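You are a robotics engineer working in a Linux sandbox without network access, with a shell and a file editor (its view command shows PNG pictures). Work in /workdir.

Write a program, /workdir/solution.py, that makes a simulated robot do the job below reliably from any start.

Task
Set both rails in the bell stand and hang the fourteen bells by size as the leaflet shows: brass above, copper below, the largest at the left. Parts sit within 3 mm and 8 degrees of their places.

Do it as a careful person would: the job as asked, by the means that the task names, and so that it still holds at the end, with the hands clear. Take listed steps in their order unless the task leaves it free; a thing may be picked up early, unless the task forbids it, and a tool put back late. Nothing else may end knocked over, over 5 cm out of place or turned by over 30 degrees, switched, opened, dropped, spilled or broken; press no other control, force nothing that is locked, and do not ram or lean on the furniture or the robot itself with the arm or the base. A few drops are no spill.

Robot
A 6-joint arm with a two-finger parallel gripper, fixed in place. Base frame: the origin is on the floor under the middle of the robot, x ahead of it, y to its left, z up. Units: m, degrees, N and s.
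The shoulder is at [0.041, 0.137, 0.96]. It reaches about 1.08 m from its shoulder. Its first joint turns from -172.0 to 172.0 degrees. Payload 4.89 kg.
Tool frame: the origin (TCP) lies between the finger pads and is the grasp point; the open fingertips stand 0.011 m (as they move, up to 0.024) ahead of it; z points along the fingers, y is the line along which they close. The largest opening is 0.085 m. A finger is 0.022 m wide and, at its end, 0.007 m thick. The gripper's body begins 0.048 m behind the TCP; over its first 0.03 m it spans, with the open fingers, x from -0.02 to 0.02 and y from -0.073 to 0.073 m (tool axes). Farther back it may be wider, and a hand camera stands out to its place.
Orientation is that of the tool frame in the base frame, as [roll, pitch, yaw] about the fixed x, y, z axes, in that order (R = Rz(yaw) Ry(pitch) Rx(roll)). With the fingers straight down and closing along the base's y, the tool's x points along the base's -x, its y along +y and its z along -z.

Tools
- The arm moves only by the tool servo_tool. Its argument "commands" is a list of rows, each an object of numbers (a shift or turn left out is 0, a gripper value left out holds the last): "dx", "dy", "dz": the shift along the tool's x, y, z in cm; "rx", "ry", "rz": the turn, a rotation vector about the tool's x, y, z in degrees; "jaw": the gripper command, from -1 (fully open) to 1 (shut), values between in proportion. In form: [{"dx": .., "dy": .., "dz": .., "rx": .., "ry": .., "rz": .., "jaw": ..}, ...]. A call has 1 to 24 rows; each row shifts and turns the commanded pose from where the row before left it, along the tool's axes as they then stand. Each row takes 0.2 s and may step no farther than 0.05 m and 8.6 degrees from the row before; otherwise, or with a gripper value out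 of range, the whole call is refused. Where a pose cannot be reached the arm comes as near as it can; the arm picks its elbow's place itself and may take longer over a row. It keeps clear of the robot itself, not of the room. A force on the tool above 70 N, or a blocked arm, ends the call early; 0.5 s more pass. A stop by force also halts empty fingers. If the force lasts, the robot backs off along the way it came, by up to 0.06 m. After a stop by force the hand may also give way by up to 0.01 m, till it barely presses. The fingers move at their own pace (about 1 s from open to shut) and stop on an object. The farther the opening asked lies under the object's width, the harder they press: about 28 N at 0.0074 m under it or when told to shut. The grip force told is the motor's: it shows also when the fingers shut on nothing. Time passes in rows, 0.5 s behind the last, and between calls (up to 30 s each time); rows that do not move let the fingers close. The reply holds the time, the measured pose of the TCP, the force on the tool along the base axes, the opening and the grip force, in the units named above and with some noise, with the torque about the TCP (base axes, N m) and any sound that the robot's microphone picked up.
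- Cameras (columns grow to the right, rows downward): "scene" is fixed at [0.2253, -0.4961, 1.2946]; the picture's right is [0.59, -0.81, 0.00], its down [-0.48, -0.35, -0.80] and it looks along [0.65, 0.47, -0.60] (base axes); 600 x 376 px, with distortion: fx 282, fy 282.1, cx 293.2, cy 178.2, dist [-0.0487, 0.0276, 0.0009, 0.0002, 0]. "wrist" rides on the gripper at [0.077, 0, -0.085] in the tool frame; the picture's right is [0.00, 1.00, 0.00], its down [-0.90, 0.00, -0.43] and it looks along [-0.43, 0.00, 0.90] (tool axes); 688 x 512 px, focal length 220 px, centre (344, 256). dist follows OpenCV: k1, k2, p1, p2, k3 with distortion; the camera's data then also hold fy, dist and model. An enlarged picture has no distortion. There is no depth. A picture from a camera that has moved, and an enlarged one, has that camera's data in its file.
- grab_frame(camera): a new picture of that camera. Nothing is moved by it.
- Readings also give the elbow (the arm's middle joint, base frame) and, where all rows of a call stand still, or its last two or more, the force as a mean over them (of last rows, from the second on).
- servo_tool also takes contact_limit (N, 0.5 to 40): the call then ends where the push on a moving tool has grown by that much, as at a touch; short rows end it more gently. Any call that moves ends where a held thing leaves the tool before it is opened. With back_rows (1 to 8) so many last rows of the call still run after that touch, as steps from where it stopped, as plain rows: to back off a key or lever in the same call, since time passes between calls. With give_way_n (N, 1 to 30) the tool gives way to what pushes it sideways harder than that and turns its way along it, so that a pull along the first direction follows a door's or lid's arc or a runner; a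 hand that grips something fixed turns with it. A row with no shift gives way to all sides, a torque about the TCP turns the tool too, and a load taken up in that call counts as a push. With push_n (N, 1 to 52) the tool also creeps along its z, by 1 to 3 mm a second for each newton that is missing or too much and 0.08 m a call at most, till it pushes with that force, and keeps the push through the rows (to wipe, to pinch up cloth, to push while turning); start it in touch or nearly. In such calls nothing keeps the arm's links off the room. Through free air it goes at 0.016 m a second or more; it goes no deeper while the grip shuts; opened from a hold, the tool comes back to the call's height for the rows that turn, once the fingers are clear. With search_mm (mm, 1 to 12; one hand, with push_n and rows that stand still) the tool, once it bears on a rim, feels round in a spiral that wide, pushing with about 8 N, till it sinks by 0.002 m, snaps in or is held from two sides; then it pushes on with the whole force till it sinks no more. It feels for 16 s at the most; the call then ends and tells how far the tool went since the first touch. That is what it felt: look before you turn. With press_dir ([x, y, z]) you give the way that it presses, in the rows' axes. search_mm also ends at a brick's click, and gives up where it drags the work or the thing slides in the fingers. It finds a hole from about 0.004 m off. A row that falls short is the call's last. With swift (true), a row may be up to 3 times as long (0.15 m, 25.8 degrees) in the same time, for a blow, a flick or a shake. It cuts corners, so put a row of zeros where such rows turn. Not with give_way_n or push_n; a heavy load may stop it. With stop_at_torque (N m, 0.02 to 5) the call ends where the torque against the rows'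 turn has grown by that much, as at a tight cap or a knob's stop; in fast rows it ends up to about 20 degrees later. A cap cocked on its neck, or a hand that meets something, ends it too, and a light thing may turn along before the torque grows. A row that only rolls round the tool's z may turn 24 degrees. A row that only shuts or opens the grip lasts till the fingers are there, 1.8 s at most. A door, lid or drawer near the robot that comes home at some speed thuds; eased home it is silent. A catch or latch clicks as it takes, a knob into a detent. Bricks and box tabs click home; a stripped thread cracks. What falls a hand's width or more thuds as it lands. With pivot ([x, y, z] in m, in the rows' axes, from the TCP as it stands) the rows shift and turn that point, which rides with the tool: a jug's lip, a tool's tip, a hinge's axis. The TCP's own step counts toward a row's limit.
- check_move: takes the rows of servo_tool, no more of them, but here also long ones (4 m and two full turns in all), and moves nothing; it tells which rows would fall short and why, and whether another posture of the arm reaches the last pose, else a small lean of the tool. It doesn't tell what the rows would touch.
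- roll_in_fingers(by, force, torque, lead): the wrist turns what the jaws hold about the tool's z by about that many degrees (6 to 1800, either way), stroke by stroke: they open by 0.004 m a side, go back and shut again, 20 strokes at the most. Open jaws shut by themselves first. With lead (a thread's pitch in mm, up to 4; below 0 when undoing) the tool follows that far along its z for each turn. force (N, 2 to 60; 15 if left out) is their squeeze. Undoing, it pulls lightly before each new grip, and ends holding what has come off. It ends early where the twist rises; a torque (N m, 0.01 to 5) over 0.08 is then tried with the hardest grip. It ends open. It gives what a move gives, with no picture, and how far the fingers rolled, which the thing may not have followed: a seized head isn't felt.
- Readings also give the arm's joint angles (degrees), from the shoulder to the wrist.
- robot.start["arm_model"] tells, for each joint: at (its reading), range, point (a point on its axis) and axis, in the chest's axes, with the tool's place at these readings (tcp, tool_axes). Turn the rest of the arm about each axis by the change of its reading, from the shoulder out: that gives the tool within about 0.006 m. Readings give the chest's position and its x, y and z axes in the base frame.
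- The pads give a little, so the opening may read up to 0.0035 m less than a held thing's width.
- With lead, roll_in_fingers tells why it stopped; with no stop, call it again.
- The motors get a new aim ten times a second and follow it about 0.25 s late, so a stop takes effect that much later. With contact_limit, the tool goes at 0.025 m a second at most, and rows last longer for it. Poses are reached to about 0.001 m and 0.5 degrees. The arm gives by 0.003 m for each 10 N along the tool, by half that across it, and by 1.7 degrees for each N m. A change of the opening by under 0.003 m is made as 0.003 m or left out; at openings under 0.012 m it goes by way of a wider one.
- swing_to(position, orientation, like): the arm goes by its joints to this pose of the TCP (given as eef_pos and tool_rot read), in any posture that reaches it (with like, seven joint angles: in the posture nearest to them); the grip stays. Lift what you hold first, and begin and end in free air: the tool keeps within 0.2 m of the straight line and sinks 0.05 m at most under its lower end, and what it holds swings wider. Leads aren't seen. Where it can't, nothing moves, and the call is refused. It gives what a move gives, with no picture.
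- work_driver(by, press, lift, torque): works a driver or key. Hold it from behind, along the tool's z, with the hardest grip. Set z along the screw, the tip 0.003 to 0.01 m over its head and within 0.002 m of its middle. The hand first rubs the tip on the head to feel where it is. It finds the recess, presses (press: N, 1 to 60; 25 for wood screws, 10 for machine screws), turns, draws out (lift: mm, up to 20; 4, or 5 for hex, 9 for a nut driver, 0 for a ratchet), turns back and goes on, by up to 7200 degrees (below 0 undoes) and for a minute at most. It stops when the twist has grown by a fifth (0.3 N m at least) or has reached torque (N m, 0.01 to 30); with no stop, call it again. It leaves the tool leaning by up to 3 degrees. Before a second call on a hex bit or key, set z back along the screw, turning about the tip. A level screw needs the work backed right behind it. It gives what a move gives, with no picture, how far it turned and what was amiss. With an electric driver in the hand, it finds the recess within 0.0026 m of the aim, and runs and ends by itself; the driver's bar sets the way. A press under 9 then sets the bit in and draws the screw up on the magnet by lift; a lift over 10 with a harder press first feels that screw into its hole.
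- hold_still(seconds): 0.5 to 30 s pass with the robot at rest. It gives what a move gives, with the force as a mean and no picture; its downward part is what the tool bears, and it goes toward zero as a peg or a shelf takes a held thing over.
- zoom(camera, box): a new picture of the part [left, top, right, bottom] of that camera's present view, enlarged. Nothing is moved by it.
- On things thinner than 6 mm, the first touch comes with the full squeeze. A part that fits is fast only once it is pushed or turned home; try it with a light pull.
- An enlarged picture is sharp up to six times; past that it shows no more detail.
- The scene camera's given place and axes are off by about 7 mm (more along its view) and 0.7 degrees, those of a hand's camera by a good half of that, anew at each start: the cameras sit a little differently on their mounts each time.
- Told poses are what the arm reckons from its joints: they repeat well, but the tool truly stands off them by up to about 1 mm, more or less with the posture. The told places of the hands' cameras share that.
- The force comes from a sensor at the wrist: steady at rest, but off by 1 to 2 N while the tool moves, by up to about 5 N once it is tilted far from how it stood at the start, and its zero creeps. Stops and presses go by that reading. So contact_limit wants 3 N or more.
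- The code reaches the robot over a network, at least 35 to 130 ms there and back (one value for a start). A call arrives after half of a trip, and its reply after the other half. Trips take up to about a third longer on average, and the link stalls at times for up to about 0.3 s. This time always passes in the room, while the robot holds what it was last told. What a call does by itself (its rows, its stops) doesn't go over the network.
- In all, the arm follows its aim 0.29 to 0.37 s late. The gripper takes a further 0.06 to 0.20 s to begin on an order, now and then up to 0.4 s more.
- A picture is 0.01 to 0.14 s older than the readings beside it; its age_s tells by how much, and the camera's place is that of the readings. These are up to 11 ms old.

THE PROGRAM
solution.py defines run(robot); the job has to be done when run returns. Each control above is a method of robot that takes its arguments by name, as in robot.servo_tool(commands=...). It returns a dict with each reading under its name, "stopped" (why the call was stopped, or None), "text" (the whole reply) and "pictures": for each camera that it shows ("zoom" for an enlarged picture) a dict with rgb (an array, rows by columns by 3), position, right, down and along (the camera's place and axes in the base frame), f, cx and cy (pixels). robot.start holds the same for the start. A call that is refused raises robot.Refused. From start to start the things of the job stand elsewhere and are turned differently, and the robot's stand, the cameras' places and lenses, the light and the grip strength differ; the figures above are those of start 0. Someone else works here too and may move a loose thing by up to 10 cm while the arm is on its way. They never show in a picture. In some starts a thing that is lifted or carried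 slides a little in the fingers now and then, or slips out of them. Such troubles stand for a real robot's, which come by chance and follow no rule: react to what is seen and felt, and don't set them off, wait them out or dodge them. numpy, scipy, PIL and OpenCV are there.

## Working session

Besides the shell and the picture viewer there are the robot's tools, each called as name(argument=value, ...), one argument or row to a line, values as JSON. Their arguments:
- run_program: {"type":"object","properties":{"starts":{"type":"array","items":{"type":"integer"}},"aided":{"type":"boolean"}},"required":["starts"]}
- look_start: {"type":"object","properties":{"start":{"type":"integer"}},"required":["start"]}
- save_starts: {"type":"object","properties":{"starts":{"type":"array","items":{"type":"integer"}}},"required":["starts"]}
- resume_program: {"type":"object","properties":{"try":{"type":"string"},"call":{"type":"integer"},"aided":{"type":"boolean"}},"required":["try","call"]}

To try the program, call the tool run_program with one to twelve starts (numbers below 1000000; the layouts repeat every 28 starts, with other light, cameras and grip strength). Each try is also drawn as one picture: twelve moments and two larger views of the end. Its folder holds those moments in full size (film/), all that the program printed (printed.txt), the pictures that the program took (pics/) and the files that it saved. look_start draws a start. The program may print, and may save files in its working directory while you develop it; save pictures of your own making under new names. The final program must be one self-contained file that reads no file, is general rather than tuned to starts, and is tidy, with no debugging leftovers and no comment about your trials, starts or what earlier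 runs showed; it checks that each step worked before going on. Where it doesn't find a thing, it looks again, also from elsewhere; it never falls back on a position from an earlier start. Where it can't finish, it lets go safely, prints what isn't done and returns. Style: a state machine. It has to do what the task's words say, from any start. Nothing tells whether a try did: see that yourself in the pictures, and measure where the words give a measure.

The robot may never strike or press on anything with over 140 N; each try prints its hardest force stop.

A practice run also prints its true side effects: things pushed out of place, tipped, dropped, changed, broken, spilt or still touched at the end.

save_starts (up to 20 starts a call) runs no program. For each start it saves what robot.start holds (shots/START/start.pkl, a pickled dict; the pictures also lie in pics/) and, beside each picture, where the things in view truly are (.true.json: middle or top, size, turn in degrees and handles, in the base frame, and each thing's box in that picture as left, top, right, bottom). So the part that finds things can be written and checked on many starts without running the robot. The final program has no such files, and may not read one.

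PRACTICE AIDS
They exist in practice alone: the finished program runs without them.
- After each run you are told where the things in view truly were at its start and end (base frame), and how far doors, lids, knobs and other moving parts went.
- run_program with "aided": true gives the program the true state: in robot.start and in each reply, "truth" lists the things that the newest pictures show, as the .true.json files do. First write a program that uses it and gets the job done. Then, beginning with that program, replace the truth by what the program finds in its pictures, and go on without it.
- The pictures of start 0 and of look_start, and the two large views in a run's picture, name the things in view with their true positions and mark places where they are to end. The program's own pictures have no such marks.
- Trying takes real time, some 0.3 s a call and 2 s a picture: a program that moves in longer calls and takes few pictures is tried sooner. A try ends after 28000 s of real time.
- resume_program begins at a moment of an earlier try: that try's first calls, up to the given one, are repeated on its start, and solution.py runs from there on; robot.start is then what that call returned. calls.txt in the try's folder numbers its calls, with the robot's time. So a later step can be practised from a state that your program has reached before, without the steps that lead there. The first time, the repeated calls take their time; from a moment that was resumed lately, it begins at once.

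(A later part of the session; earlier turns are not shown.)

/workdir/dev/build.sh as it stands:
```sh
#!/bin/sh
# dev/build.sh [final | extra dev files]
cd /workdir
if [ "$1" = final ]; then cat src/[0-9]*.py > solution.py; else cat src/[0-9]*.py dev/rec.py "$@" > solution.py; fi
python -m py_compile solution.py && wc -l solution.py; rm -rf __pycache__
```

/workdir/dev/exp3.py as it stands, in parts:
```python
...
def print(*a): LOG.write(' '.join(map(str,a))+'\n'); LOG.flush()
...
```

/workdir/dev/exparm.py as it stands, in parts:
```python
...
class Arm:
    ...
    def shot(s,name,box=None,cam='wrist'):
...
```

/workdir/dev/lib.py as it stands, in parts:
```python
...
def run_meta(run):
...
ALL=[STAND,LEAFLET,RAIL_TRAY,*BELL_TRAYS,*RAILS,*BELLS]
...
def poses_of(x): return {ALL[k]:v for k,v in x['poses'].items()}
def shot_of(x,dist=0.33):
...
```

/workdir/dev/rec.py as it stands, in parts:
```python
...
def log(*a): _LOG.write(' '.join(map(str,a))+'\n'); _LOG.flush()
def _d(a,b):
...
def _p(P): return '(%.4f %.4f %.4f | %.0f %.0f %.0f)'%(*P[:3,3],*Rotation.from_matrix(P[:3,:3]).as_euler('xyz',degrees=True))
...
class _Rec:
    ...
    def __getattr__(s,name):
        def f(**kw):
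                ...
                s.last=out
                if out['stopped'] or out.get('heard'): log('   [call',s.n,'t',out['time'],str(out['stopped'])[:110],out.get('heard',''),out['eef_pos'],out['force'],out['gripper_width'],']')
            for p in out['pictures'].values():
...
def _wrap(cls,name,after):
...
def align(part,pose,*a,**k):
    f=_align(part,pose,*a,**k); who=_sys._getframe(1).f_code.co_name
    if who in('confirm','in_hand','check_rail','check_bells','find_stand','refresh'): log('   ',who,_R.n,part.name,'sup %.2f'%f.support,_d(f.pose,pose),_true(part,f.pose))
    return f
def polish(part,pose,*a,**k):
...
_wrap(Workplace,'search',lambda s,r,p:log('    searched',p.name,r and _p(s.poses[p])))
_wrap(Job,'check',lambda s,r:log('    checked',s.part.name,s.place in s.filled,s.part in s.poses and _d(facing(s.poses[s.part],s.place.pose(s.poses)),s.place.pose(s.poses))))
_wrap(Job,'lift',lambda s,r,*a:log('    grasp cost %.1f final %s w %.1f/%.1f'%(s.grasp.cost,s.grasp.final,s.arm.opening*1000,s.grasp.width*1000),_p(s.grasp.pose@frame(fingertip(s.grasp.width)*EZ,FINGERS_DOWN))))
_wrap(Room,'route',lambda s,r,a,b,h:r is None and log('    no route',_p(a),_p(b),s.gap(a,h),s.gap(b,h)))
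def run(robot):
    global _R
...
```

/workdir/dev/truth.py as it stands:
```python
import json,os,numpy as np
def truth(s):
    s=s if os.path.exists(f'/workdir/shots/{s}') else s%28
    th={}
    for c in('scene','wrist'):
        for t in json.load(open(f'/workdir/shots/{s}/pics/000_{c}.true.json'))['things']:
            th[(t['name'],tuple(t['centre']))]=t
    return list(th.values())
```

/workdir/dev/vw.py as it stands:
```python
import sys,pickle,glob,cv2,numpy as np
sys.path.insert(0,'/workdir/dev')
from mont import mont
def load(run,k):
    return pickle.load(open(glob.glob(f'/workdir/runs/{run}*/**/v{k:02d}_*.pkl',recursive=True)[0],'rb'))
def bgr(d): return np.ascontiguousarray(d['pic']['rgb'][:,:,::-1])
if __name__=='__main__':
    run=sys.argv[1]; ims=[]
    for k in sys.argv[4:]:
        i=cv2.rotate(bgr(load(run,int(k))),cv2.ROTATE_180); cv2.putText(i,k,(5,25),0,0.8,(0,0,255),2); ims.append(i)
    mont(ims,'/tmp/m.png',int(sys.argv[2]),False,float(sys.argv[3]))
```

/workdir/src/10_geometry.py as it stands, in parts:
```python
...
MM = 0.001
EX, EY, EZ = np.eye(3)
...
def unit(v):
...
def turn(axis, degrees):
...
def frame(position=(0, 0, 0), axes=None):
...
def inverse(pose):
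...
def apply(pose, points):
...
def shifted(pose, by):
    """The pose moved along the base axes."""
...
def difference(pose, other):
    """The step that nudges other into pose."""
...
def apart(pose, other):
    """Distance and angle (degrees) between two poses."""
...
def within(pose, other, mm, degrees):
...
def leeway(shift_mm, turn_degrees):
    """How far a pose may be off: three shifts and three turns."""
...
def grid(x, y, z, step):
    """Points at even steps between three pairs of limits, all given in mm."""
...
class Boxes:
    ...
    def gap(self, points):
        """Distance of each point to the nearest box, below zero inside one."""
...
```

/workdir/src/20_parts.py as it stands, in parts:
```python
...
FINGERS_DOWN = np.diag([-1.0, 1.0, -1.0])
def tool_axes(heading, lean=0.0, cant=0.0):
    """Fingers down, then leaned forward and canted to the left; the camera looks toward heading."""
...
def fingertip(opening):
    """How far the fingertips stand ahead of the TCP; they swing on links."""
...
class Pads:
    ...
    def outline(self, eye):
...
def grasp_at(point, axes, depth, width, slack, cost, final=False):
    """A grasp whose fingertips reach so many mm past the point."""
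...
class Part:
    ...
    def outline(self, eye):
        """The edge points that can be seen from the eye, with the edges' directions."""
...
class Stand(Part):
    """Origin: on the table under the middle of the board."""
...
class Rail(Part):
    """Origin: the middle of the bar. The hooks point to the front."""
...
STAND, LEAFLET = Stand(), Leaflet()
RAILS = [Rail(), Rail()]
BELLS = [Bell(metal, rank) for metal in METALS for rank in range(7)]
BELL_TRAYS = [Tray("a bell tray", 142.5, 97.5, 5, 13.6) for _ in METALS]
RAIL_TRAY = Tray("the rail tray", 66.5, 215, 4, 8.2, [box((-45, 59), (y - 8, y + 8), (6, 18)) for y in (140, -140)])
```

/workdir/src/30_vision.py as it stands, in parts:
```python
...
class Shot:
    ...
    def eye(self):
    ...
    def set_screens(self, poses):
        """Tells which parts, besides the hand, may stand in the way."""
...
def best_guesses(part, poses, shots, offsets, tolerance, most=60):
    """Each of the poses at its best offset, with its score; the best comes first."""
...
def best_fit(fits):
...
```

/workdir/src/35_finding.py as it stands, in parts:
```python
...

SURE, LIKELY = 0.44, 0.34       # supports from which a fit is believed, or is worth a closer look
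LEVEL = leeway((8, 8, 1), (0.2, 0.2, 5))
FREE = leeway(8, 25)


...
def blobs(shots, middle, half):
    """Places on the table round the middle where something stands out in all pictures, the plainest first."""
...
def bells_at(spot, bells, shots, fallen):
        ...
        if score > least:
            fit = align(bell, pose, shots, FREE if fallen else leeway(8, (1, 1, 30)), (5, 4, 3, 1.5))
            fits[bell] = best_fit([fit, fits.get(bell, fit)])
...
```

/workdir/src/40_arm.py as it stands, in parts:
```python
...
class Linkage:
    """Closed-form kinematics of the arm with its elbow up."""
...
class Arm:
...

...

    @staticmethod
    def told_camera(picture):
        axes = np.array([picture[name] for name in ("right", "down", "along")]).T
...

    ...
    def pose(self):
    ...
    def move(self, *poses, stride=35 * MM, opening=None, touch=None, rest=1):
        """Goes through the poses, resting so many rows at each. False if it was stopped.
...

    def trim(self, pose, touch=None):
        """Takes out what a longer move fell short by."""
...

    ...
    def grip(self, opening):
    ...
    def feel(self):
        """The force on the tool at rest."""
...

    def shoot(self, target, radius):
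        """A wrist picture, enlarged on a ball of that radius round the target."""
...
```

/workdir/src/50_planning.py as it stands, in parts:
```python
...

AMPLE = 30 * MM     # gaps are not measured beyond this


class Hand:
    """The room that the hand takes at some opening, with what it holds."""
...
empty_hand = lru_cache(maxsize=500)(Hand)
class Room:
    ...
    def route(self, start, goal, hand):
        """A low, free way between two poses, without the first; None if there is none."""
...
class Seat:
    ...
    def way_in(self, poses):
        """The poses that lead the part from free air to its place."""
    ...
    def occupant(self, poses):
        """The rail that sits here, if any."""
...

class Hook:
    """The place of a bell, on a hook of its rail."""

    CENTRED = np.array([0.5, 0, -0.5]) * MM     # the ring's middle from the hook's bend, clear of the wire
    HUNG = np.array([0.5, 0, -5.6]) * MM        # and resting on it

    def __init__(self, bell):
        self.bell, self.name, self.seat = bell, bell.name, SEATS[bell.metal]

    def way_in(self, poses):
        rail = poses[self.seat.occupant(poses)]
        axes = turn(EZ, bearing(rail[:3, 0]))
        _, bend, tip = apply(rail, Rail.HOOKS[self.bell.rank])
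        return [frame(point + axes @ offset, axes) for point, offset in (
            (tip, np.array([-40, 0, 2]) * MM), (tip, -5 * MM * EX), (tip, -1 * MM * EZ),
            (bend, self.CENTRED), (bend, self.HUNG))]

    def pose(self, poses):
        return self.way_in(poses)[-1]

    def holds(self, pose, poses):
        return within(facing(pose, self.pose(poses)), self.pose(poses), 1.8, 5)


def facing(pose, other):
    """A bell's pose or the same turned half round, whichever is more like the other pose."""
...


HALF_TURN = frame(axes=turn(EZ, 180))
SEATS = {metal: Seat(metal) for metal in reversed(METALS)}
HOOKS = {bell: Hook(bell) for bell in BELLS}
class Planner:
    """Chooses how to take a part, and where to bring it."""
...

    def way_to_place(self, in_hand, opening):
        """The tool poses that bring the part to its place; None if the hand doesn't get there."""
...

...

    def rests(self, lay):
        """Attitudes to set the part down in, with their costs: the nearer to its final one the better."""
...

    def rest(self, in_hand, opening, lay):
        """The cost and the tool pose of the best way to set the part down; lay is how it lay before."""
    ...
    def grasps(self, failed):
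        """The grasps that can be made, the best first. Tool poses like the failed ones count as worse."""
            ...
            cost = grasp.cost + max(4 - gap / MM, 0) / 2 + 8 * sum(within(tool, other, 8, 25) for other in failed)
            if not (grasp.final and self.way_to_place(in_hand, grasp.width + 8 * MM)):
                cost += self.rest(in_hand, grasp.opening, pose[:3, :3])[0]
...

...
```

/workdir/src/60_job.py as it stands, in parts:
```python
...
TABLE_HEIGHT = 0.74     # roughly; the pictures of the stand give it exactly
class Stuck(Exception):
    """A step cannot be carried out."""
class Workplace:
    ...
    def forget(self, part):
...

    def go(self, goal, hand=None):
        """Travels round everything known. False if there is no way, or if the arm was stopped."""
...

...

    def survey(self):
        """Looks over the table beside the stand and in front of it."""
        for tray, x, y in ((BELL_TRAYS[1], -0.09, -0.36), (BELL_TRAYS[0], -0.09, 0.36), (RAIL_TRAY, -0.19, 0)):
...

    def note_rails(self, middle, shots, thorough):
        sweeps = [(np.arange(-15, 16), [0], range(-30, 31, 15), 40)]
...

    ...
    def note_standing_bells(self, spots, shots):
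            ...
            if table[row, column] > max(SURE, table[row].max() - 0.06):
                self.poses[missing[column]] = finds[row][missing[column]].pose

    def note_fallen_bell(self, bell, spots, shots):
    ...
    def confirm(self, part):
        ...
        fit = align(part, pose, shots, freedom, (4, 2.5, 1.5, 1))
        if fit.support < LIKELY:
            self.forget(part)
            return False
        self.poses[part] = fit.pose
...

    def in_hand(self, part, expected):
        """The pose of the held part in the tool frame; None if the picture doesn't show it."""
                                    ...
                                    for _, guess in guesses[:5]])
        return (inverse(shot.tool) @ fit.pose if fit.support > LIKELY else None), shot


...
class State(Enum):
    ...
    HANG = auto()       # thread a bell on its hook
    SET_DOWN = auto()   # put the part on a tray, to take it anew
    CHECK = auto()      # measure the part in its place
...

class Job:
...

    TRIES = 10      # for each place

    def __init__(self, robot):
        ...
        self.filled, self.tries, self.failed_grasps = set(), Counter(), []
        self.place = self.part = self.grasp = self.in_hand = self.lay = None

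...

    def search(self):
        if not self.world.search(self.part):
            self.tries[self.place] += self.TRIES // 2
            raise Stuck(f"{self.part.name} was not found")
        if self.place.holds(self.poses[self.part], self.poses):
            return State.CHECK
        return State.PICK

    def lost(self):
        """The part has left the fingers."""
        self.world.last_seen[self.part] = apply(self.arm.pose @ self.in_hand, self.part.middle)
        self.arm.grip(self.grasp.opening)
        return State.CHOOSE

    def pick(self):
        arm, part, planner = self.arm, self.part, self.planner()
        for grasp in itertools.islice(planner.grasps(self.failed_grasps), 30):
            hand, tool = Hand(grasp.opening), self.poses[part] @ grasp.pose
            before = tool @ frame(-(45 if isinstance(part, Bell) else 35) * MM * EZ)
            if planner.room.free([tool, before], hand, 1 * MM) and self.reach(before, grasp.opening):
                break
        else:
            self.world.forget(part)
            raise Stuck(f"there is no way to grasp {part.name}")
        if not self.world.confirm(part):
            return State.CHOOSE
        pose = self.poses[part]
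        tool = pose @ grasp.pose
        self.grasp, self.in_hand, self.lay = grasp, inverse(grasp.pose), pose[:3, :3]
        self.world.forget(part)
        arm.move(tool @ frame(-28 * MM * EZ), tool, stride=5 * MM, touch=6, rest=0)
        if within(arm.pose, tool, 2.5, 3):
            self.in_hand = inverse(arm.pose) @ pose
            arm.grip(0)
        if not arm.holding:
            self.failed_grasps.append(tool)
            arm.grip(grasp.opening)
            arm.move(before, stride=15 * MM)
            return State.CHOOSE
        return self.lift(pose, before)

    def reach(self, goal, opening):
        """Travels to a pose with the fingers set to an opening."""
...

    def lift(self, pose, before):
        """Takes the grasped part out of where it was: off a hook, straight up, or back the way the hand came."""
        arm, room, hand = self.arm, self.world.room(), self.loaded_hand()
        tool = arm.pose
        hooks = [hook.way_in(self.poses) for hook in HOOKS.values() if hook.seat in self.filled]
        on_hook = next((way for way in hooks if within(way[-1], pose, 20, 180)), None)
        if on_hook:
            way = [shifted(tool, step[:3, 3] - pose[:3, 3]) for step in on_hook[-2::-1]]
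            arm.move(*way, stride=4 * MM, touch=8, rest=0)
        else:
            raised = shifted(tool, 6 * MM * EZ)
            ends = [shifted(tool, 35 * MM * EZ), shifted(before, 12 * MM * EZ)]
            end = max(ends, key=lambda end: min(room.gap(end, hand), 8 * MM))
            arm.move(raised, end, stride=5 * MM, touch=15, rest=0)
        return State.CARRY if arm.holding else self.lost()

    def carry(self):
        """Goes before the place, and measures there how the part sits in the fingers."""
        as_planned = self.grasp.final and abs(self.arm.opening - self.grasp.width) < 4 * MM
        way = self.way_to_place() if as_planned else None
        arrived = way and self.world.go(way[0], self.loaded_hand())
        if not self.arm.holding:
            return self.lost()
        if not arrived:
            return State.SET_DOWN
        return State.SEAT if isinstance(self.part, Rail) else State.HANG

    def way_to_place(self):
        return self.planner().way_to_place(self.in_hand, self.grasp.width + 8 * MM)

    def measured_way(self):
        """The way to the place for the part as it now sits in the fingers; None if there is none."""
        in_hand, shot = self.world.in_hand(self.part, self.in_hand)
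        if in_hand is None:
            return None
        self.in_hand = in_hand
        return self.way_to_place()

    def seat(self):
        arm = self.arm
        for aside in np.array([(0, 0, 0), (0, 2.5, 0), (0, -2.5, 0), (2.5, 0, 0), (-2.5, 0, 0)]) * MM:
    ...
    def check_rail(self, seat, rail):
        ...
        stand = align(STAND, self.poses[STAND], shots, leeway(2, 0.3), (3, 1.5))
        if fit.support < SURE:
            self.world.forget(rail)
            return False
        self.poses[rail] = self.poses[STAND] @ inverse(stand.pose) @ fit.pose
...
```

View /tmp/v.png

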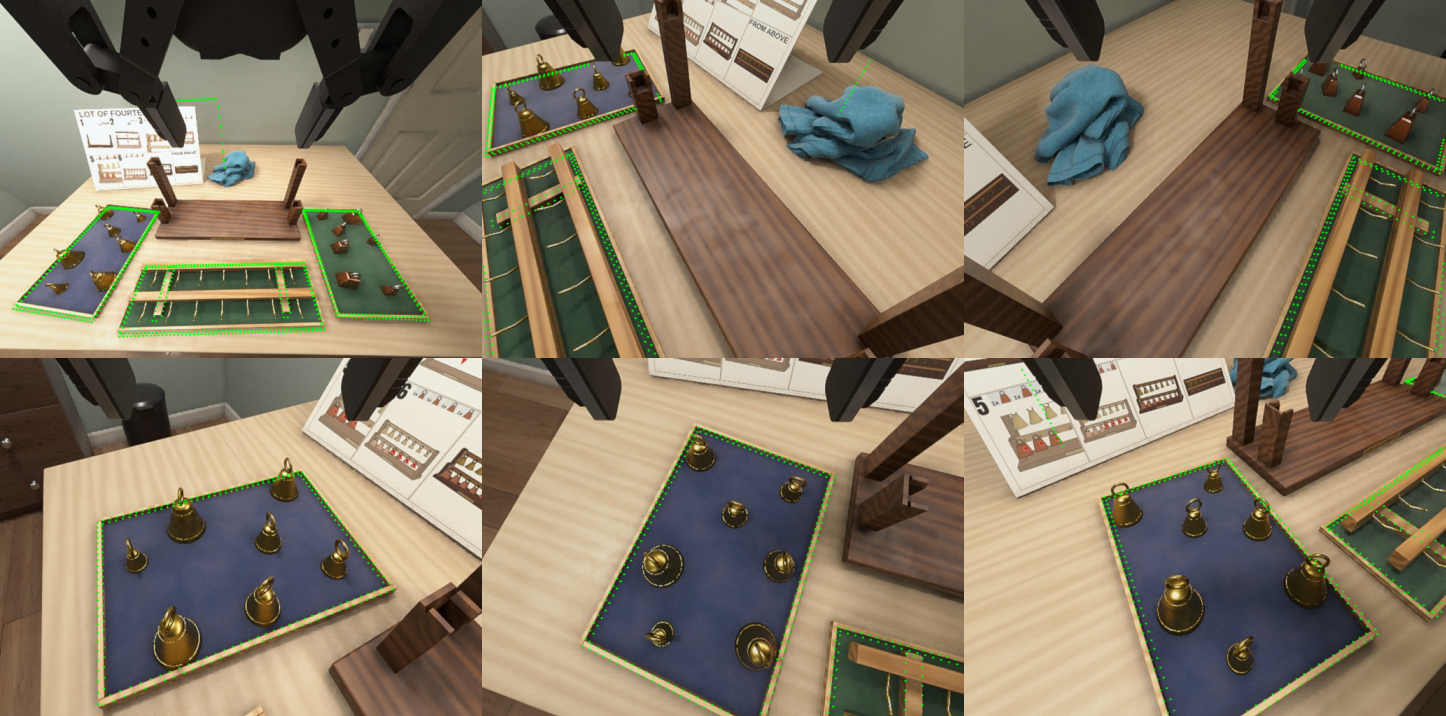

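```bash
cd /workdir; cat > dev/t20.py <<'EOF'
exec(open('/workdir/dev/lib.py').read())
m=run_meta('010_start0')
np.set_printoptions(precision=1)
xs=[x for x in m if x['tag']=='HANG']
k=0
for a,b in zip(xs,xs[1:]):
    if b['call']-a['call']>3: continue
    k+=1
    if k%3 and a['call']<770: continue
    P=poses_of(b); bell=ALL[b['part']]; sh=[shot_of(x,0.13) for x in (a,b)]
    for s in sh: s.set_screens({**P,bell:s.tool@b['in_hand']})
    hook=HOOKS[bell]; rail=min(RAILS,key=lambda r:np.linalg.norm(P[r][:3,3]-hook.seat.pose(P)[:3,3]))
    nom=hook.seat.pose(P)@frame(axes=turn(EY,-2)); out=[]
    for ss in (sh[:1],sh):
        r=align(rail,nom,ss,leeway((3,3,1),(0.1,0.5,0.3)),(5,3,2,1.2))
        out+=['%.2f'%r.support,len(ss[0].outline(rail,nom)[0]),(apply(r.pose,Rail.HOOKS[bell.rank,1])-apply(nom,Rail.HOOKS[bell.rank,1]))*1000]
    print(b['call'],bell.name,*out)
for x in m:
    if x['tag']=='SEAT':
        P=poses_of(x); s=shot_of(x,0.2); s.set_screens({**P,ALL[x['part']]:s.tool@x['in_hand']}); r=align(STAND,P[STAND],[s],LEVEL); print(r.support,difference(r.pose,P[STAND])*1000,len(s.outline(STAND,r.pose)[0]))
EOF
python dev/t20.py; cat > dev/t21.py <<'EOF'
exec(open('/workdir/dev/lib.py').read())
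m=run_meta('010_start0'); x=[x for x in m if x['call']==303][0]; P=poses_of(x)
st=pickle.load(open('/workdir/shots/0/start.pkl','rb')); L=Linkage(st)
for r in RAILS: 
    seat=min(SEATS.values(),key=lambda s:apart(s.pose(P),P[r])[0]); P[r]=seat.pose(P)@frame(axes=turn(EY,-2))
for b in (BELLS[7],BELLS[8],BELLS[10],BELLS[13],BELLS[0],BELLS[6]):
    pl=Planner(L,P,b,HOOKS[b]); print(b.name)
    for depth in (10,7):
        row=[]
        for lean in range(0,67,11):
            above = 5 * MM * min((lean / 70) ** 2, 1) * EZ
            g=grasp_at(above,tool_axes(0,lean),depth,0.0212,13,0)
            row.append('%d: '%lean+'/'.join('%.1f'%(min(pl.room.gap(p@g.pose,empty_hand(o)) for p in HOOKS[b].way_in(P))*1000) for o in (0.021,0.026,0.029)))
        print('  ',depth,'  '.join(row))
EOF
python dev/t21.py
```

```text
109 brass bell 2 0.75 29 [-1.5 -0.2 -0.3] 0.66 29 [-0.8 -0.1 -0.7]
160 brass bell 5 0.72 33 [-0.3 -0.3  0. ] 0.59 33 [ 0.6  0.  -0.2]
211 brass bell 6 0.72 34 [0.3 0.1 0.1] 0.64 34 [1.4 0.2 0.1]
261 brass bell 7 0.65 34 [ 0.3 -0.1  0.1] 0.62 34 [ 0.3  0.  -0. ]
341 copper bell 1 0.55 77 [ 1.3  0.  -0.4] 0.62 77 [ 0.3  0.4 -0.5]
390 copper bell 2 0.80 31 [-1.5  0.6 -0.4] 0.69 31 [-0.9  0.8 -0.7]
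441 copper bell 4 0.67 35 [-0.7  0.7 -0.2] 0.65 35 [-0.6  0.9 -0.3]
492 copper bell 4 0.73 35 [-0.8  0.7 -0.1] 0.65 35 [ 0.1  0.8 -0.2]
583 copper bell 5 0.75 33 [-0.6  0.9 -0.1] 0.68 33 [-0.1  0.9 -0.1]
633 copper bell 7 0.67 37 [1.1 0.3 0.3] 0.58 37 [0.  0.7 0.2]
681 copper bell 7 0.65 36 [0.4 0.4 0.3] 0.60 36 [0.1 0.9 0.4]
730 brass bell 7 0.56 52 [ 0.9  0.5 -0.3] 0.61 52 [ 0.7  0.4 -0.3]
778 copper bell 1 0.67 27 [-1.9  0.5 -0.5] 0.65 27 [-1.8  0.5 -0.4]
781 copper bell 1 0.61 44 [-1.7  0.6 -0.3] 0.59 44 [-1.5  0.5 -0.5]
784 copper bell 1 0.61 35 [-1.6  0.3 -0.6] 0.50 35 [-2.1  0.2 -0.6]
884 copper bell 7 0.42 34 [-0.8  0.8 -0.2] 0.46 34 [-1.   1.  -0.3]
887 copper bell 7 0.51 34 [-0.9  1.  -0.3] 0.51 34 [-1.4  1.1 -0.4]
912 copper bell 7 0.43 34 [-0.7  1.3 -0.2] 0.37 34 [-0.7  0.8 -0.2]
929 copper bell 7 0.60 34 [1.1 0.7 0.4] 0.44 34 [-0.   1.   0.1]
946 copper bell 7 0.55 34 [0.9 0.7 0.3] 0.46 34 [-0.2  0.9  0. ]
0.7824066153180279 [-0.3  0.2  0.6  0.2 -0.  -0.4] 76
0.7166891335168096 [ 0.1 -0.8  0.1  0.2  0.5 -0.4] 61
copper bell 1
   10 0: -8.3/-8.3/-8.3  11: 2.3/2.3/1.3  22: 2.3/2.4/1.3  33: 2.7/2.8/1.3  44: 3.3/2.8/1.3  55: 4.2/2.8/1.3  66: 5.1/2.8/1.3
   7 0: -8.3/-8.3/-8.3  11: 2.8/2.8/1.3  22: 3.4/2.8/1.3  33: 4.3/2.8/1.3  44: 5.3/2.8/1.3  55: 5.3/2.8/1.3  66: 5.3/2.9/1.6
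copper bell 2
   10 0: -8.3/-8.3/-8.3  11: 6.2/6.2/6.2  22: 5.1/5.2/5.3  33: 4.6/4.8/4.9  44: 4.6/4.8/5.0  55: 4.7/4.9/5.1  66: 5.1/5.4/5.6
   7 0: -8.3/-8.3/-8.3  11: 6.6/6.6/6.7  22: 6.2/6.3/6.3  33: 6.2/6.3/6.4  44: 6.6/6.8/7.0  55: 7.1/7.3/7.5  66: 7.8/8.1/8.3
copper bell 4
   10 0: -8.3/-8.3/-8.3  11: 6.2/6.2/6.2  22: 5.1/5.2/5.3  33: 4.6/4.8/4.9  44: 4.6/4.8/5.0  55: 4.7/4.9/5.1  66: 5.1/5.4/5.6
   7 0: -8.3/-8.3/-8.3  11: 6.6/6.6/6.7  22: 6.2/6.3/6.3  33: 6.2/6.3/6.4  44: 6.6/6.8/7.0  55: 7.1/7.3/7.5  66: 7.8/8.1/8.3
copper bell 7
   10 0: -8.3/-8.3/-8.3  11: 2.3/2.3/1.3  22: 2.3/2.4/1.3  33: 2.7/2.8/1.3  44: 3.3/2.8/1.3  55: 4.2/2.8/1.3  66: 5.1/2.8/1.3
   7 0: -8.3/-8.3/-8.3  11: 2.8/2.8/1.3  22: 3.5/2.8/1.3  33: 4.3/2.8/1.3  44: 5.3/2.8/1.3  55: 5.3/2.8/1.3  66: 5.3/2.9/1.6
brass bell 1
   10 0: 2.4/2.4/1.2  11: 2.3/2.3/1.3  22: 2.3/2.4/1.3  33: 2.7/2.8/1.3  44: 3.3/2.8/1.3  55: 4.2/2.8/1.3  66: 5.1/2.8/1.3
   7 0: 2.4/2.4/1.2  11: 2.8/2.8/1.3  22: 3.4/2.8/1.3  33: 4.3/2.8/1.3  44: 5.3/2.8/1.3  55: 5.3/2.8/1.3  66: 5.3/2.9/1.6
brass bell 7
   10 0: 2.4/2.4/1.3  11: 2.3/2.3/1.3  22: 2.3/2.4/1.3  33: 2.7/2.8/1.3  44: 3.3/2.8/1.3  55: 4.2/2.8/1.3  66: 5.1/2.8/1.3
   7 0: 2.4/2.4/1.3  11: 2.8/2.8/1.3  22: 3.5/2.8/1.3  33: 4.3/2.8/1.3  44: 5.3/2.8/1.3  55: 5.3/2.8/1.3  66: 5.3/2.9/1.6
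```

```bash
cd /workdir; python - <<'EOF'
s=open('src/50_planning.py').read()
old=s[s.index('class Hook:'):s.index('def facing(')]
new='''class Hook:
    """The place of a bell, on a hook of its rail."""

    HUNG = np.array([0.7, 0, -5.8]) * MM        # the middle of a resting ring from the hook's bend

    def __init__(self, bell):
        self.bell, self.name, self.seat = bell, bell.name, SEATS[bell.metal]

    def pose(self, poses):
        rail = poses[self.seat.occupant(poses)]
        return frame(apply(rail, Rail.HOOKS[self.bell.rank, 1]), poses[STAND][:3, :3]) @ frame(self.HUNG)

    def way_in(self, poses):
        """The ring goes along the wire without touching it; the largest bell keeps away from the post."""
        tip = (Rail.HOOK[2] - Rail.HOOK[1] - self.HUNG) / MM - (0, 0, 0.5)
        aside = np.array([0, -2.2 if self.bell.rank == 0 else 0, 0])
        steps = [tip + aside + (-40, 0, 2), tip + aside + (-5, 0, 0), tip + aside + (0, 0, -1),
                 aside + (0, 0, 5), aside / 3 + (-0.3, 0, 0)]
        return [self.pose(poses) @ frame(step * MM) for step in steps]

    def holds(self, pose, poses, mm=2.0, degrees=5.0):
        return within(facing(pose, self.pose(poses)), self.pose(poses), mm, degrees)


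'''
s=s.replace(old,new)
old=s[s.index('    def way_to_place(self'):s.index('    def rests(self')]
new='''    def way_to_place(self, in_hand, width, margin):
        """The tool poses that bring the part to its place; None if the hand doesn't get there."""
        for twin in (np.eye(4), HALF_TURN) if isinstance(self.part, Bell) else (np.eye(4),):
            way = [pose @ twin @ inverse(in_hand) for pose in self.place.way_in(self.poses)]
            if all(self.room.gap(pose, empty_hand(width + LET_GO)) > margin for pose in way[::-1]):
                return way
        return None

    @cached_property
    def spots(self):
        """Points to set the part down on; roomy ones near its place come first."""
        if isinstance(self.part, Rail):
            return apply(self.poses[RAIL_TRAY], np.array([(x, 0, 18) for x in (15, 40, -10, -25)]) * MM)
        spots = np.concatenate([apply(pose, tray.spots) for tray, pose in self.poses.items()
                                if isinstance(tray, Tray)])
        raised = self.room.points[self.room.points[:, 2] > self.room.table + 9.5 * MM]
        roomy = np.array([np.hypot(*(raised - spot).T[:2]).min(initial=0.09) for spot in spots])
        far = np.maximum(np.hypot(*(spots - self.room.linkage.base).T[:2]) - 0.76, 0)
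        costs = far / 2 - roomy + np.linalg.norm(spots - self.place.pose(self.poses)[:3, 3], axis=1) / 10
        spots, chosen = spots[[i for i in np.argsort(costs) if roomy[i] > 0.8 * self.part.size + 5 * MM]], []
        while len(spots) and len(chosen) < 4:
            chosen.append(spots[0])
            spots = spots[np.linalg.norm(spots - spots[0], axis=1) > 0.09]
        return chosen

'''
s=s.replace(old,new)
s=s.replace("self.way_to_place(in_hand, grasp.width + 8 * MM)","self.way_to_place(in_hand, grasp.width, 1.5 * MM)")
s=s.replace("AMPLE = 30 * MM     # gaps are not measured beyond this\n","AMPLE = 30 * MM     # gaps are not measured beyond this\nLET_GO = 5.5 * MM   # how far the fingers open to let a part go\n")
open('src/50_planning.py','w').write(s)

s=open('src/40_arm.py').read()
old=s[s.index('    def trim(self'):s.index('    @staticmethod\n    def jaw')]
s=s.replace(old,'')
open('src/40_arm.py','w').write(s)

s=open('src/35_finding.py').read()
s=s.replace("SURE, LIKELY = 0.44, 0.34       # supports from which a fit is believed, or is worth a closer look\n",
"SURE, LIKELY = 0.44, 0.34       # supports from which a fit is believed, or is worth a closer look\nCLOSE = 0.48                    # the same as SURE, for pictures from near by\n")
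open('src/35_finding.py','w').write(s)

s=open('src/60_job.py').read()
def rep(a,b,new):
    global s
    i=s.index(a); j=s.index(b,i); s=s[:i]+new+s[j:]
rep('    def go(self, goal','    def shoot(self','''    def go(self, *goals, hand=None):
        """Travels through the goals, round everything known. False if there is no way or the arm was stopped."""
        room, way = self.room(), [self.arm.pose]
        for goal in goals:
            leg = room.route(way[-1], goal, hand or Hand(self.arm.opening))
            if leg is None:
                return False
            way += leg
        return self.arm.move(*way[1:])

''')
rep('    def survey(self):\n        """Looks over','    def note_rails','''    def stand_stayed(self):
        """Whether a wide picture shows the stand where it was."""
        stand = self.poses[STAND]
        fit = align(STAND, stand, [self.shoot(stand[:3, 3], 1.0)], leeway((3, 3, 1), (0.1, 0.1, 1)), (4, 3, 1.5))
        return fit.support > SURE and within(fit.pose, stand, 2.5, 0.8)

    def follow_stand(self):
        """Backs away from the stand and finds it anew; what is on it has moved along."""
        stand, shots = self.poses[STAND], []
        for _ in range(3):
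            self.arm.move(shifted(self.arm.pose, (-0.04, 0, 0.05)))
            shots.append(self.arm.shoot(stand[:3, 3], 1.0))
        fit = best_fit([align(STAND, stand, shots, LEVEL), find_on_table(STAND, stand[:3, 3], (130, 130), shots)])
        if fit.support < SURE:
            raise Stuck("the stand is not to be seen")
        change = shifted(fit.pose, (stand - fit.pose)[2, 3] * EZ) @ inverse(stand)
        for part, pose in self.poses.items():
            if (abs(apply(inverse(stand), pose[:3, 3])) < Stand.BOARD[1])[:2].all():
                self.poses[part] = change @ pose

    def find_fixture(self, part, middle, half, radius, distance, views):
        """Finds a tray or the leaflet, and returns the pictures. Where it isn't seen, it looks farther round."""
        for more in (1, 1.4):
            shots = self.look(middle + 0.03 * EZ, more * radius, more * distance, views)
            fit = find_on_table(part, middle, more * np.array(half), shots)
            if fit.support > LIKELY:
                self.poses[part] = fit.pose
                break
        return shots

    def survey(self):
        """Looks over the table behind the stand, beside it and in front of it."""
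        self.find_fixture(LEAFLET, self.on_table(0.14, 0), (120, 540), 1.0, 0.5, ((-5, 40), (35, 40)))
        for tray, x, y in ((BELL_TRAYS[1], -0.09, -0.36), (BELL_TRAYS[0], -0.09, 0.36), (RAIL_TRAY, -0.19, 0)):
            middle = self.on_table(x, y)
            shots = self.find_fixture(tray, middle, (60, 60), 0.2, 0.33, self.WIDE)
            if tray is RAIL_TRAY:
                self.note_rails(middle, shots, thorough=False)
            else:
                self.note_standing_bells(blobs(shots, middle, 220), shots)

''')
s=s.replace('''                self.poses[missing[column]] = finds[row][missing[column]].pose
''','''                bell = missing[column]
                turned = [finds[row][bell].pose @ frame(axes=turn(EZ, yaw)) for yaw in (0, 20, -20)]
                self.poses[bell] = best_fit(align(bell, pose, shots, UPRIGHT, (3, 2, 1.5)) for pose in turned).pose
''')
s=s.replace("        if fit.support < LIKELY:\n            self.forget(part)\n            return False","        if fit.support < SURE:\n            self.forget(part)\n            return False")
s=s.replace("        return (inverse(shot.tool) @ fit.pose if fit.support > LIKELY else None), shot","        return inverse(shot.tool) @ fit.pose if fit.support > CLOSE else None")
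rep('    def search(self):\n        if not self.world.search','    def reach(self','''    def search(self):
        part, world = self.part, self.world
        place = self.place.pose(self.poses)
        if np.linalg.norm(world.last_seen.get(part, np.inf) - apply(place, part.middle)) < 30 * MM:
            world.last_seen[part][2] = self.poses[STAND][2, 3]
            if self.measure_in_place(self.place, part):
                self.filled.add(self.place)
                return State.CHOOSE
        if part not in self.poses and not world.search(part):
            self.tries[self.place] += self.TRIES // 2
            raise Stuck(f"{part.name} was not found")
        return State.PICK

    def holding(self):
        """Whether the fingers still hold the part as wide as they took it."""
        return self.arm.holding and self.arm.opening > 0.6 * self.width

    def lost(self):
        """The part has left the fingers."""
        self.world.last_seen[self.part] = apply(self.arm.pose @ self.in_hand, self.part.middle)
        self.open_and_back_off()
        return State.CHOOSE

    def open_and_back_off(self):
        self.arm.grip(max(self.width + LET_GO, 14 * MM))
        self.arm.move(self.arm.pose @ frame(-40 * MM * EZ), stride=10 * MM)

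    def pick(self):
        arm, part, planner = self.arm, self.part, self.planner()
        for grasp in itertools.islice(planner.grasps(self.failed_grasps), 30):
            hand, tool = Hand(grasp.opening), self.poses[part] @ grasp.pose
            before = tool @ frame(-(45 if isinstance(part, Bell) else 35) * MM * EZ)
            if planner.room.free([tool, before], hand, 1 * MM) and self.reach(before, grasp.opening):
                break
        else:
            self.world.forget(part)
            raise Stuck(f"there is no way to grasp {part.name}")
        if not self.world.confirm(part):
            return State.CHOOSE
        pose = self.poses[part]
        tool = pose @ grasp.pose
        self.world.forget(part)
        arm.move(tool @ frame(-28 * MM * EZ), tool, stride=5 * MM, touch=6, rest=0)
        if within(arm.pose, tool, 2.5, 3):
            arm.grip(0)
        self.grasp, self.width, self.lay = grasp, arm.opening, pose[:3, :3]
        self.in_hand = inverse(arm.pose) @ pose
        if not arm.holding or abs(self.width - grasp.width) > (1.8 * MM if grasp.final else 0.5 * grasp.width):
            self.failed_grasps.append(tool)
            arm.grip(grasp.opening)
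            arm.move(before, stride=15 * MM)
            return State.CHOOSE
        return self.lift(pose, before)

''')
rep('    def lift(self','def run(robot)','''    def lift(self, pose, before):
        """Takes the grasped part out of where it was: off a hook, straight up, or back the way the hand came."""
        arm, room, hand = self.arm, self.world.room(), self.loaded_hand()
        tool = arm.pose
        hooks = [hook.way_in(self.poses) for hook in HOOKS.values() if hook.seat in self.filled]
        on_hook = next((way for way in hooks if within(way[-1], pose, 20, 180)), None)
        if on_hook:
            way = [shifted(tool, step[:3, 3] - pose[:3, 3]) for step in on_hook[-2::-1]]
            free = arm.move(*way, stride=4 * MM, touch=4, rest=0)
        else:
            ends = [shifted(tool, 35 * MM * EZ), shifted(before, 12 * MM * EZ)]
            end = max(ends, key=lambda end: min(room.gap(end, hand), 8 * MM))
            free = arm.move(shifted(tool, 6 * MM * EZ), end, stride=5 * MM, touch=10, rest=0)
        if not free and self.holding():
            self.failed_grasps.append(tool)
        return State.CARRY if free and arm.holding else self.lost()

    def carry(self):
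        """Brings the part before its place. A bell goes low and in front of the stand, not over it."""
        way = self.way_to_place() if self.grasp.final and self.holding() else None
        arrived = False
        if way and isinstance(self.part, Bell) and not within(self.arm.pose, way[0], 100, 180):
            ring = apply(inverse(self.poses[STAND]), (way[0] @ self.in_hand)[:3, 3])
            front = shifted(way[0], self.poses[STAND][:3, :3] @ ((-0.14, 0, 0.1) - ring * (1, 0, 1)))
            arrived = self.world.go(front, way[0], hand=self.loaded_hand())
        if way and not arrived and self.holding():
            arrived = self.world.go(way[0], hand=self.loaded_hand())
        if not self.arm.holding:
            return self.lost()
        if not arrived or not self.holding():
            return State.SET_DOWN
        if not self.world.stand_stayed():
            self.world.follow_stand()
            way = self.way_to_place()
            if not (way and self.world.go(way[0], hand=self.loaded_hand())):
                return State.SET_DOWN
        return State.SEAT if isinstance(self.part, Rail) else State.HANG

    def way_to_place(self):
        return self.planner().way_to_place(self.in_hand, self.grasp.width, 0)

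    def measured_way(self):
        """The way to the place for the part as it now sits in the fingers; None if there is none."""
        in_hand = self.world.in_hand(self.part, self.in_hand)
        if in_hand is None:
            return None
        self.in_hand = in_hand
        return self.way_to_place()

    def seat(self):
        """Lowers the rail into the posts, giving way to what it feels from the side."""
        arm = self.arm
        for aside in np.array([(0, 0, 0), (0, 2.5, 0), (0, -2.5, 0), (2.5, 0, 0), (-2.5, 0, 0)]) * MM:
            way = self.measured_way()
            if way is None:
                break
            above, seated = (shifted(pose, aside) for pose in way)
            arm.move(above, stride=10 * MM, rest=3)
            weight = arm.force
            for _ in range(5):
                arm.move(shifted(seated, -1 * MM * EZ), stride=2.5 * MM, touch=5)
                if not arm.holding or arm.pose[2, 3] < seated[2, 3] + 3 * MM:
                    break
                push = (arm.feel() - weight) * (1, 1, 0)
                if np.linalg.norm(push) < 1:
                    break
                give = 0.8 * MM * unit(push)
                arm.move(shifted(arm.pose, give + 1 * MM * EZ))
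                seated = shifted(seated, give)
            if not arm.holding:
                break
            if arm.pose[2, 3] < seated[2, 3] + 12 * MM:
                return State.RELEASE
            arm.move(above, stride=5 * MM, touch=20)
        return State.SET_DOWN

    def hang(self):
        """Threads the ring on the hook and lowers it into the bend; where it meets something it backs out."""
        arm = self.arm
        for _ in range(3):
            way = self.measured_way()
            if way is None:
                break
            if arm.move(*way[:-1], stride=4 * MM, touch=3.5, rest=0) and self.holding():
                again = self.measured_way() or way
                arm.move(again[-2], again[-1], stride=2 * MM, touch=3.5)
                if within(arm.pose, again[-1], 4, 4):
                    return State.RELEASE
            if not self.holding():
                return self.lost()
            passed = [pose for pose in way[:-1] if (arm.pose - pose)[0, 3] > -1 * MM]
            if not arm.move(*passed[::-1], way[0], stride=4 * MM, touch=7, rest=0):
                return self.lost()
        return State.SET_DOWN

    def release(self):
        self.open_and_back_off()
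        return State.CHECK

    def set_down(self):
        arm = self.arm
        for _ in range(2):
            if not arm.holding:
                return self.lost()
            in_hand = self.world.in_hand(self.part, self.in_hand)
            self.in_hand = self.in_hand if in_hand is None else in_hand
            _, tool = self.planner().rest(self.in_hand, self.grasp.opening, self.lay)
            arrived = tool is not None and self.world.go(shifted(tool, 20 * MM * EZ), hand=self.loaded_hand())
            if not arrived and arm.holding:
                raise Stuck(f"there is no place to set {self.part.name} down")
        if not arm.holding:
            return self.lost()
        arm.move(shifted(tool, (-20 if in_hand is None else -1) * MM * EZ), stride=2.5 * MM, touch=4)
        pose = arm.pose @ self.in_hand
        self.world.last_seen[self.part] = apply(pose, self.part.middle)
        self.open_and_back_off()
        if isinstance(self.part, Bell):
            self.world.identify(self.part, pose)
        return State.CHOOSE

    def check(self):
        if self.measure_in_place(self.place, self.part):
            self.filled.add(self.place)
        return State.CHOOSE

    def measure_in_place(self, place, part, **limits):
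        """Takes a close look at a place. True if the part sits there; its pose is kept if it is seen at all."""
        world = self.world
        self.poses[part] = place.pose(self.poses)
        if isinstance(part, Rail):
            shots = world.look(self.poses[part][:3, 3], 0.17, 0.26, ((-40, 25), (0, 15), (40, 25)))
            pose = world.measure_rail(part, shots)
        else:
            shots = world.look(apply(self.poses[part], 0.4 * part.middle), 0.075, 0.19, world.PAIR, part)
            pose = world.measure_bell(part, shots)
        return pose is not None and place.holds(pose, self.poses, **limits)

    def review(self):
        """Looks over all hung bells once more, and takes up again any that has been disturbed."""
        limits, disturbed = {"mm": 2.6, "degrees": 6.5}, False
        for group in (BELLS[0:4], BELLS[4:7], BELLS[11:14], BELLS[7:11]):
            hung = [bell for bell in group if HOOKS[bell] in self.filled]
            if hung:
                middle = np.mean([apply(self.poses[bell], 0.5 * bell.middle) for bell in hung], axis=0)
                shots = self.world.look(middle, 0.1, 0.22, self.world.PAIR)
            for bell in hung:
                hook, pose = HOOKS[bell], self.world.measure_bell(bell, shots)
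                fine = pose is not None and hook.holds(pose, self.poses, **limits)
                if not fine and not self.measure_in_place(hook, bell, **limits):
                    self.filled.discard(hook)
                    disturbed = True
        return State.CHOOSE if disturbed else State.DONE

    def finish(self):
        """Lets go of what is still held, as low as it gets, and takes the hand clear."""
        arm = self.arm
        if arm.holding:
            arm.move(shifted(arm.pose, (TABLE_HEIGHT - arm.pose[2, 3]) * EZ), stride=5 * MM, touch=4)
            self.open_and_back_off()
        if STAND in self.poses:
            self.world.go(frame(self.world.on_table(-0.26, 0) + 0.33 * EZ, tool_axes(0, 35)))
        undone = [place.name for place in self.places if place not in self.filled]
        print("Not done: " + ", ".join(undone) if undone else "Both rails are set and all fourteen bells hang.")


''')
s=s.replace('''    def in_hand(self, part, expected):''','''    def measure_rail(self, rail, shots):
        """The pose of a rail in its seat, measured against the stand in the same pictures; None if it is gone."""
        fit = polish(rail, self.poses[rail], shots, FREE)
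        stand = align(STAND, self.poses[STAND], shots, leeway(2, 0.3), (3, 1.5))
        if fit.support < SURE:
            self.forget(rail)
            return None
        self.poses[rail] = self.poses[STAND] @ inverse(stand.pose) @ fit.pose
        return self.poses[rail]

    def measure_bell(self, bell, shots):
        """The pose of a bell on its hook, measured against the rail in the same pictures; None if it is gone."""
        rail, bend = HOOKS[bell].seat.occupant(self.poses), Rail.HOOKS[bell.rank, 1]
        seen = align(rail, self.poses[rail], shots, leeway(1.5, (0.1, 0.5, 0.1)), (3, 2, 1.2)).pose
        freedom = leeway(6, (3, 3, 20))
        fit = polish(bell, self.poses[bell], shots, freedom)
        if fit.support < CLOSE + 0.08:
            poses = [self.poses[bell] @ frame(axes=turn(EZ, yaw)) for yaw in range(-60, 61, 15)]
            guesses = best_guesses(bell, poses, shots, grid((-16, 20), (-4, 4), (-2, 8), 2), 2)
            fit = best_fit([fit] + [polish(bell, guess, shots, freedom) for _, guess in guesses[:2]])
        if fit.support < CLOSE:
            self.forget(bell)
            return None
        self.poses[bell] = fit.pose
        return shifted(fit.pose, apply(self.poses[rail], bend) - apply(seen, bend))

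    def in_hand(self, part, expected):''')
s=s.replace("    SET_DOWN = auto()   # put","    RELEASE = auto()    # let the part go in its place\n    SET_DOWN = auto()   # put")
s=s.replace("TRIES = 10      # for each place","TRIES = 14      # for each place")
s=s.replace("self.place = self.part = self.grasp = self.in_hand = self.lay = None","self.place = self.part = None\n        self.grasp = self.width = self.in_hand = self.lay = None")
open('src/60_job.py','w').write(s)
s=open('src/35_finding.py').read()
s=s.replace("FREE = leeway(8, 25)\n","UPRIGHT = leeway(8, (1, 1, 30))\nFREE = leeway(8, 25)\n").replace("FREE if fallen else leeway(8, (1, 1, 30))","FREE if fallen else UPRIGHT")
open('src/35_finding.py','w').write(s)
s=open('dev/rec.py').read()
s=s.replace("('confirm','in_hand','check_rail','check_bells','find_stand','refresh')","('confirm','in_hand','measure_rail','find_stand','refresh','stand_stayed')")
s=s.replace("""_wrap(Job,'check',lambda s,r:log('    checked',s.part.name,s.place in s.filled,s.part in s.poses and _d(facing(s.poses[s.part],s.place.pose(s.poses)),s.place.pose(s.poses))))""",
"""_wrap(Workplace,'measure_bell',lambda s,r,b,sh:log('    checked',b.name,r is not None and (HOOKS[b].holds(r,s.poses),_d(facing(r,HOOKS[b].pose(s.poses)),HOOKS[b].pose(s.poses)))))
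_wrap(Workplace,'measure_rail',lambda s,r,b,sh:log('    checked',b.name,r is not None and (_R.job.place.holds(r,s.poses),_d(r,_R.job.place.pose(s.poses)))))
_wrap(Workplace,'follow_stand',lambda s,r:log('    FOLLOWED',_p(s.poses[STAND])))
_fot=find_on_table
def find_on_table(part,*a):
    f=_fot(part,*a); log('    on_table',part.name,'%.2f'%f.support,_p(f.pose)); return f""")
s=s.replace("""_wrap(Job,'lift',lambda s,r,*a:log('    grasp cost %.1f final %s w %.1f/%.1f'%(s.grasp.cost,s.grasp.final,s.arm.opening*1000,s.grasp.width*1000),_p(s.grasp.pose@frame(fingertip(s.grasp.width)*EZ,FINGERS_DOWN))))""",
"""_wrap(Job,'pick',lambda s,r:s.grasp and log('    grasp cost %.1f final %s w %.1f/%.1f'%(s.grasp.cost,s.grasp.final,s.width*1000,s.grasp.width*1000),_p(s.grasp.pose@frame(fingertip(s.grasp.width)*EZ,FINGERS_DOWN)),r.name))""")
s=s.replace("str(out['stopped'])[:110]","str(out['stopped'])[:48]")
open('dev/rec.py','w').write(s)
EOF
dev/build.sh
```

```text
1818 solution.py
```

```bash
cd /workdir; sed -i '/world.last_seen\[part\]\[2\] = self.poses\[STAND\]\[2, 3\]/d' src/60_job.py; dev/build.sh
```

```text
1817 solution.py
```

run_program(
  starts=[25,18],
  aided=true,
)

```text
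start 25: the program ran to its end; ended at 726 s after 407 calls; force stops 0; side effects: none; picture: runs/011_start25/film.png
truly, at the start (base frame, m): bell stand middle [0.935, 0.04, 0.845], turned -90.0 degrees; hook rail middle [0.717, 0.053, 0.769], turned -92.0 degrees; hook rail middle [0.777, 0.051, 0.769], turned -92.0 degrees; brass cone bell middle [0.825, 0.452, 0.779], turned -90.0 degrees; brass cone bell middle [0.74, 0.347, 0.778], turned -90.0 degrees; brass cone bell middle [1.004, 0.453, 0.77], turned 31.0 degrees; brass cone bell middle [0.801, 0.338, 0.774], turned -73.0 degrees; brass cone bell middle [0.879, 0.383, 0.772], turned 28.0 degrees; brass cone bell middle [0.935, 0.337, 0.77], turned -90.0 degrees; brass cone bell middle [0.762, 0.422, 0.768], turned 41.0 degrees; copper cow bell middle [0.941, -0.359, 0.779], turned -85.0 degrees; copper cow bell middle [0.724, -0.276, 0.777], turned 112.0 degrees; copper cow bell middle [0.794, -0.268, 0.775], turned -45.0 degrees; copper cow bell middle [0.867, -0.282, 0.773], turned 61.0 degrees; copper cow bell middle [0.913, -0.228, 0.771], turned -24.0 degrees; copper cow bell middle [0.746, -0.366, 0.769], turned -85.0 degrees
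truly, at the end (base frame, m): bell stand middle [0.934, 0.04, 0.845], turned -90.0 degrees; hook rail middle [0.967, 0.04, 0.936], turned -90.0 degrees; hook rail middle [0.902, 0.04, 0.836], turned -90.0 degrees; brass cone bell middle [0.959, 0.208, 0.902], turned -90.0 degrees; brass cone bell middle [0.959, 0.152, 0.904], turned -91.0 degrees; brass cone bell middle [0.96, 0.096, 0.906], turned -90.0 degrees; brass cone bell middle [0.961, 0.04, 0.908], turned -90.0 degrees; brass cone bell middle [0.96, -0.016, 0.91], turned 90.0 degrees; brass cone bell middle [0.96, -0.072, 0.912], turned -91.0 degrees; brass cone bell middle [0.961, -0.128, 0.914], turned -90.0 degrees; copper cow bell middle [0.894, 0.208, 0.803], turned -91.0 degrees; copper cow bell middle [0.894, 0.152, 0.805], turned 90.0 degrees; copper cow bell middle [0.894, 0.096, 0.807], turned -94.0 degrees; copper cow bell middle [0.894, 0.04, 0.809], turned 90.0 degrees; copper cow bell middle [0.895, -0.016, 0.811], turned -92.0 degrees; copper cow bell middle [0.894, -0.072, 0.812], turned -91.0 degrees
Both rails are set and all fourteen bells hang.

start 18: the program ran to its end; ended at 718 s after 401 calls; force stops 0; side effects: none; picture: runs/011_start18/film.png
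truly, at the start (base frame, m): bell stand middle [0.885, -0.057, 0.845], turned -86.0 degrees; hook rail middle [0.652, -0.069, 0.769], turned -89.0 degrees; hook rail middle [0.712, -0.068, 0.769], turned -89.0 degrees; brass cone bell middle [0.715, 0.332, 0.779], turned 74.0 degrees; brass cone bell middle [0.691, 0.251, 0.778], turned -93.0 degrees; brass cone bell middle [0.863, 0.34, 0.776], turned 178.0 degrees; brass cone bell middle [0.747, 0.242, 0.774], turned 7.0 degrees; brass cone bell middle [0.833, 0.289, 0.772], turned -93.0 degrees; brass cone bell middle [0.861, 0.23, 0.77], turned -149.0 degrees; brass cone bell middle [0.605, 0.356, 0.751], turned 0.0 degrees; copper cow bell middle [0.885, -0.465, 0.779], turned -86.0 degrees; copper cow bell middle [0.719, -0.387, 0.777], turned -16.0 degrees; copper cow bell middle [0.768, -0.358, 0.775], turned -86.0 degrees; copper cow bell middle [0.827, -0.414, 0.773], turned -86.0 degrees; copper cow bell middle [0.874, -0.372, 0.771], turned -140.0 degrees; copper cow bell middle [0.687, -0.453, 0.769], turned 25.0 degrees
truly, at the end (base frame, m): bell stand middle [0.885, -0.057, 0.845], turned -86.0 degrees; hook rail middle [0.918, -0.054, 0.936], turned -86.0 degrees; hook rail middle [0.853, -0.06, 0.836], turned -86.0 degrees; brass cone bell middle [0.897, 0.113, 0.902], turned 92.0 degrees; brass cone bell middle [0.902, 0.056, 0.904], turned -86.0 degrees; brass cone bell middle [0.907, 0.001, 0.906], turned 93.0 degrees; brass cone bell middle [0.911, -0.055, 0.908], turned -86.0 degrees; brass cone bell middle [0.915, -0.111, 0.91], turned -85.0 degrees; brass cone bell middle [0.918, -0.167, 0.912], turned -87.0 degrees; brass cone bell middle [0.923, -0.222, 0.913], turned -85.0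 degrees; copper cow bell middle [0.833, 0.107, 0.803], turned -86.0 degrees; copper cow bell middle [0.836, 0.051, 0.805], turned -87.0 degrees; copper cow bell middle [0.842, -0.005, 0.807], turned 95.0 degrees; copper cow bell middle [0.845, -0.06, 0.809], turned -85.0 degrees; copper cow bell middle [0.849, -0.117, 0.811], turned -86.0 degrees; copper cow bell middle [0.853, -0.172, 0.813], turned -85.0 degrees
Both rails are set and all fourteen bells hang.
```

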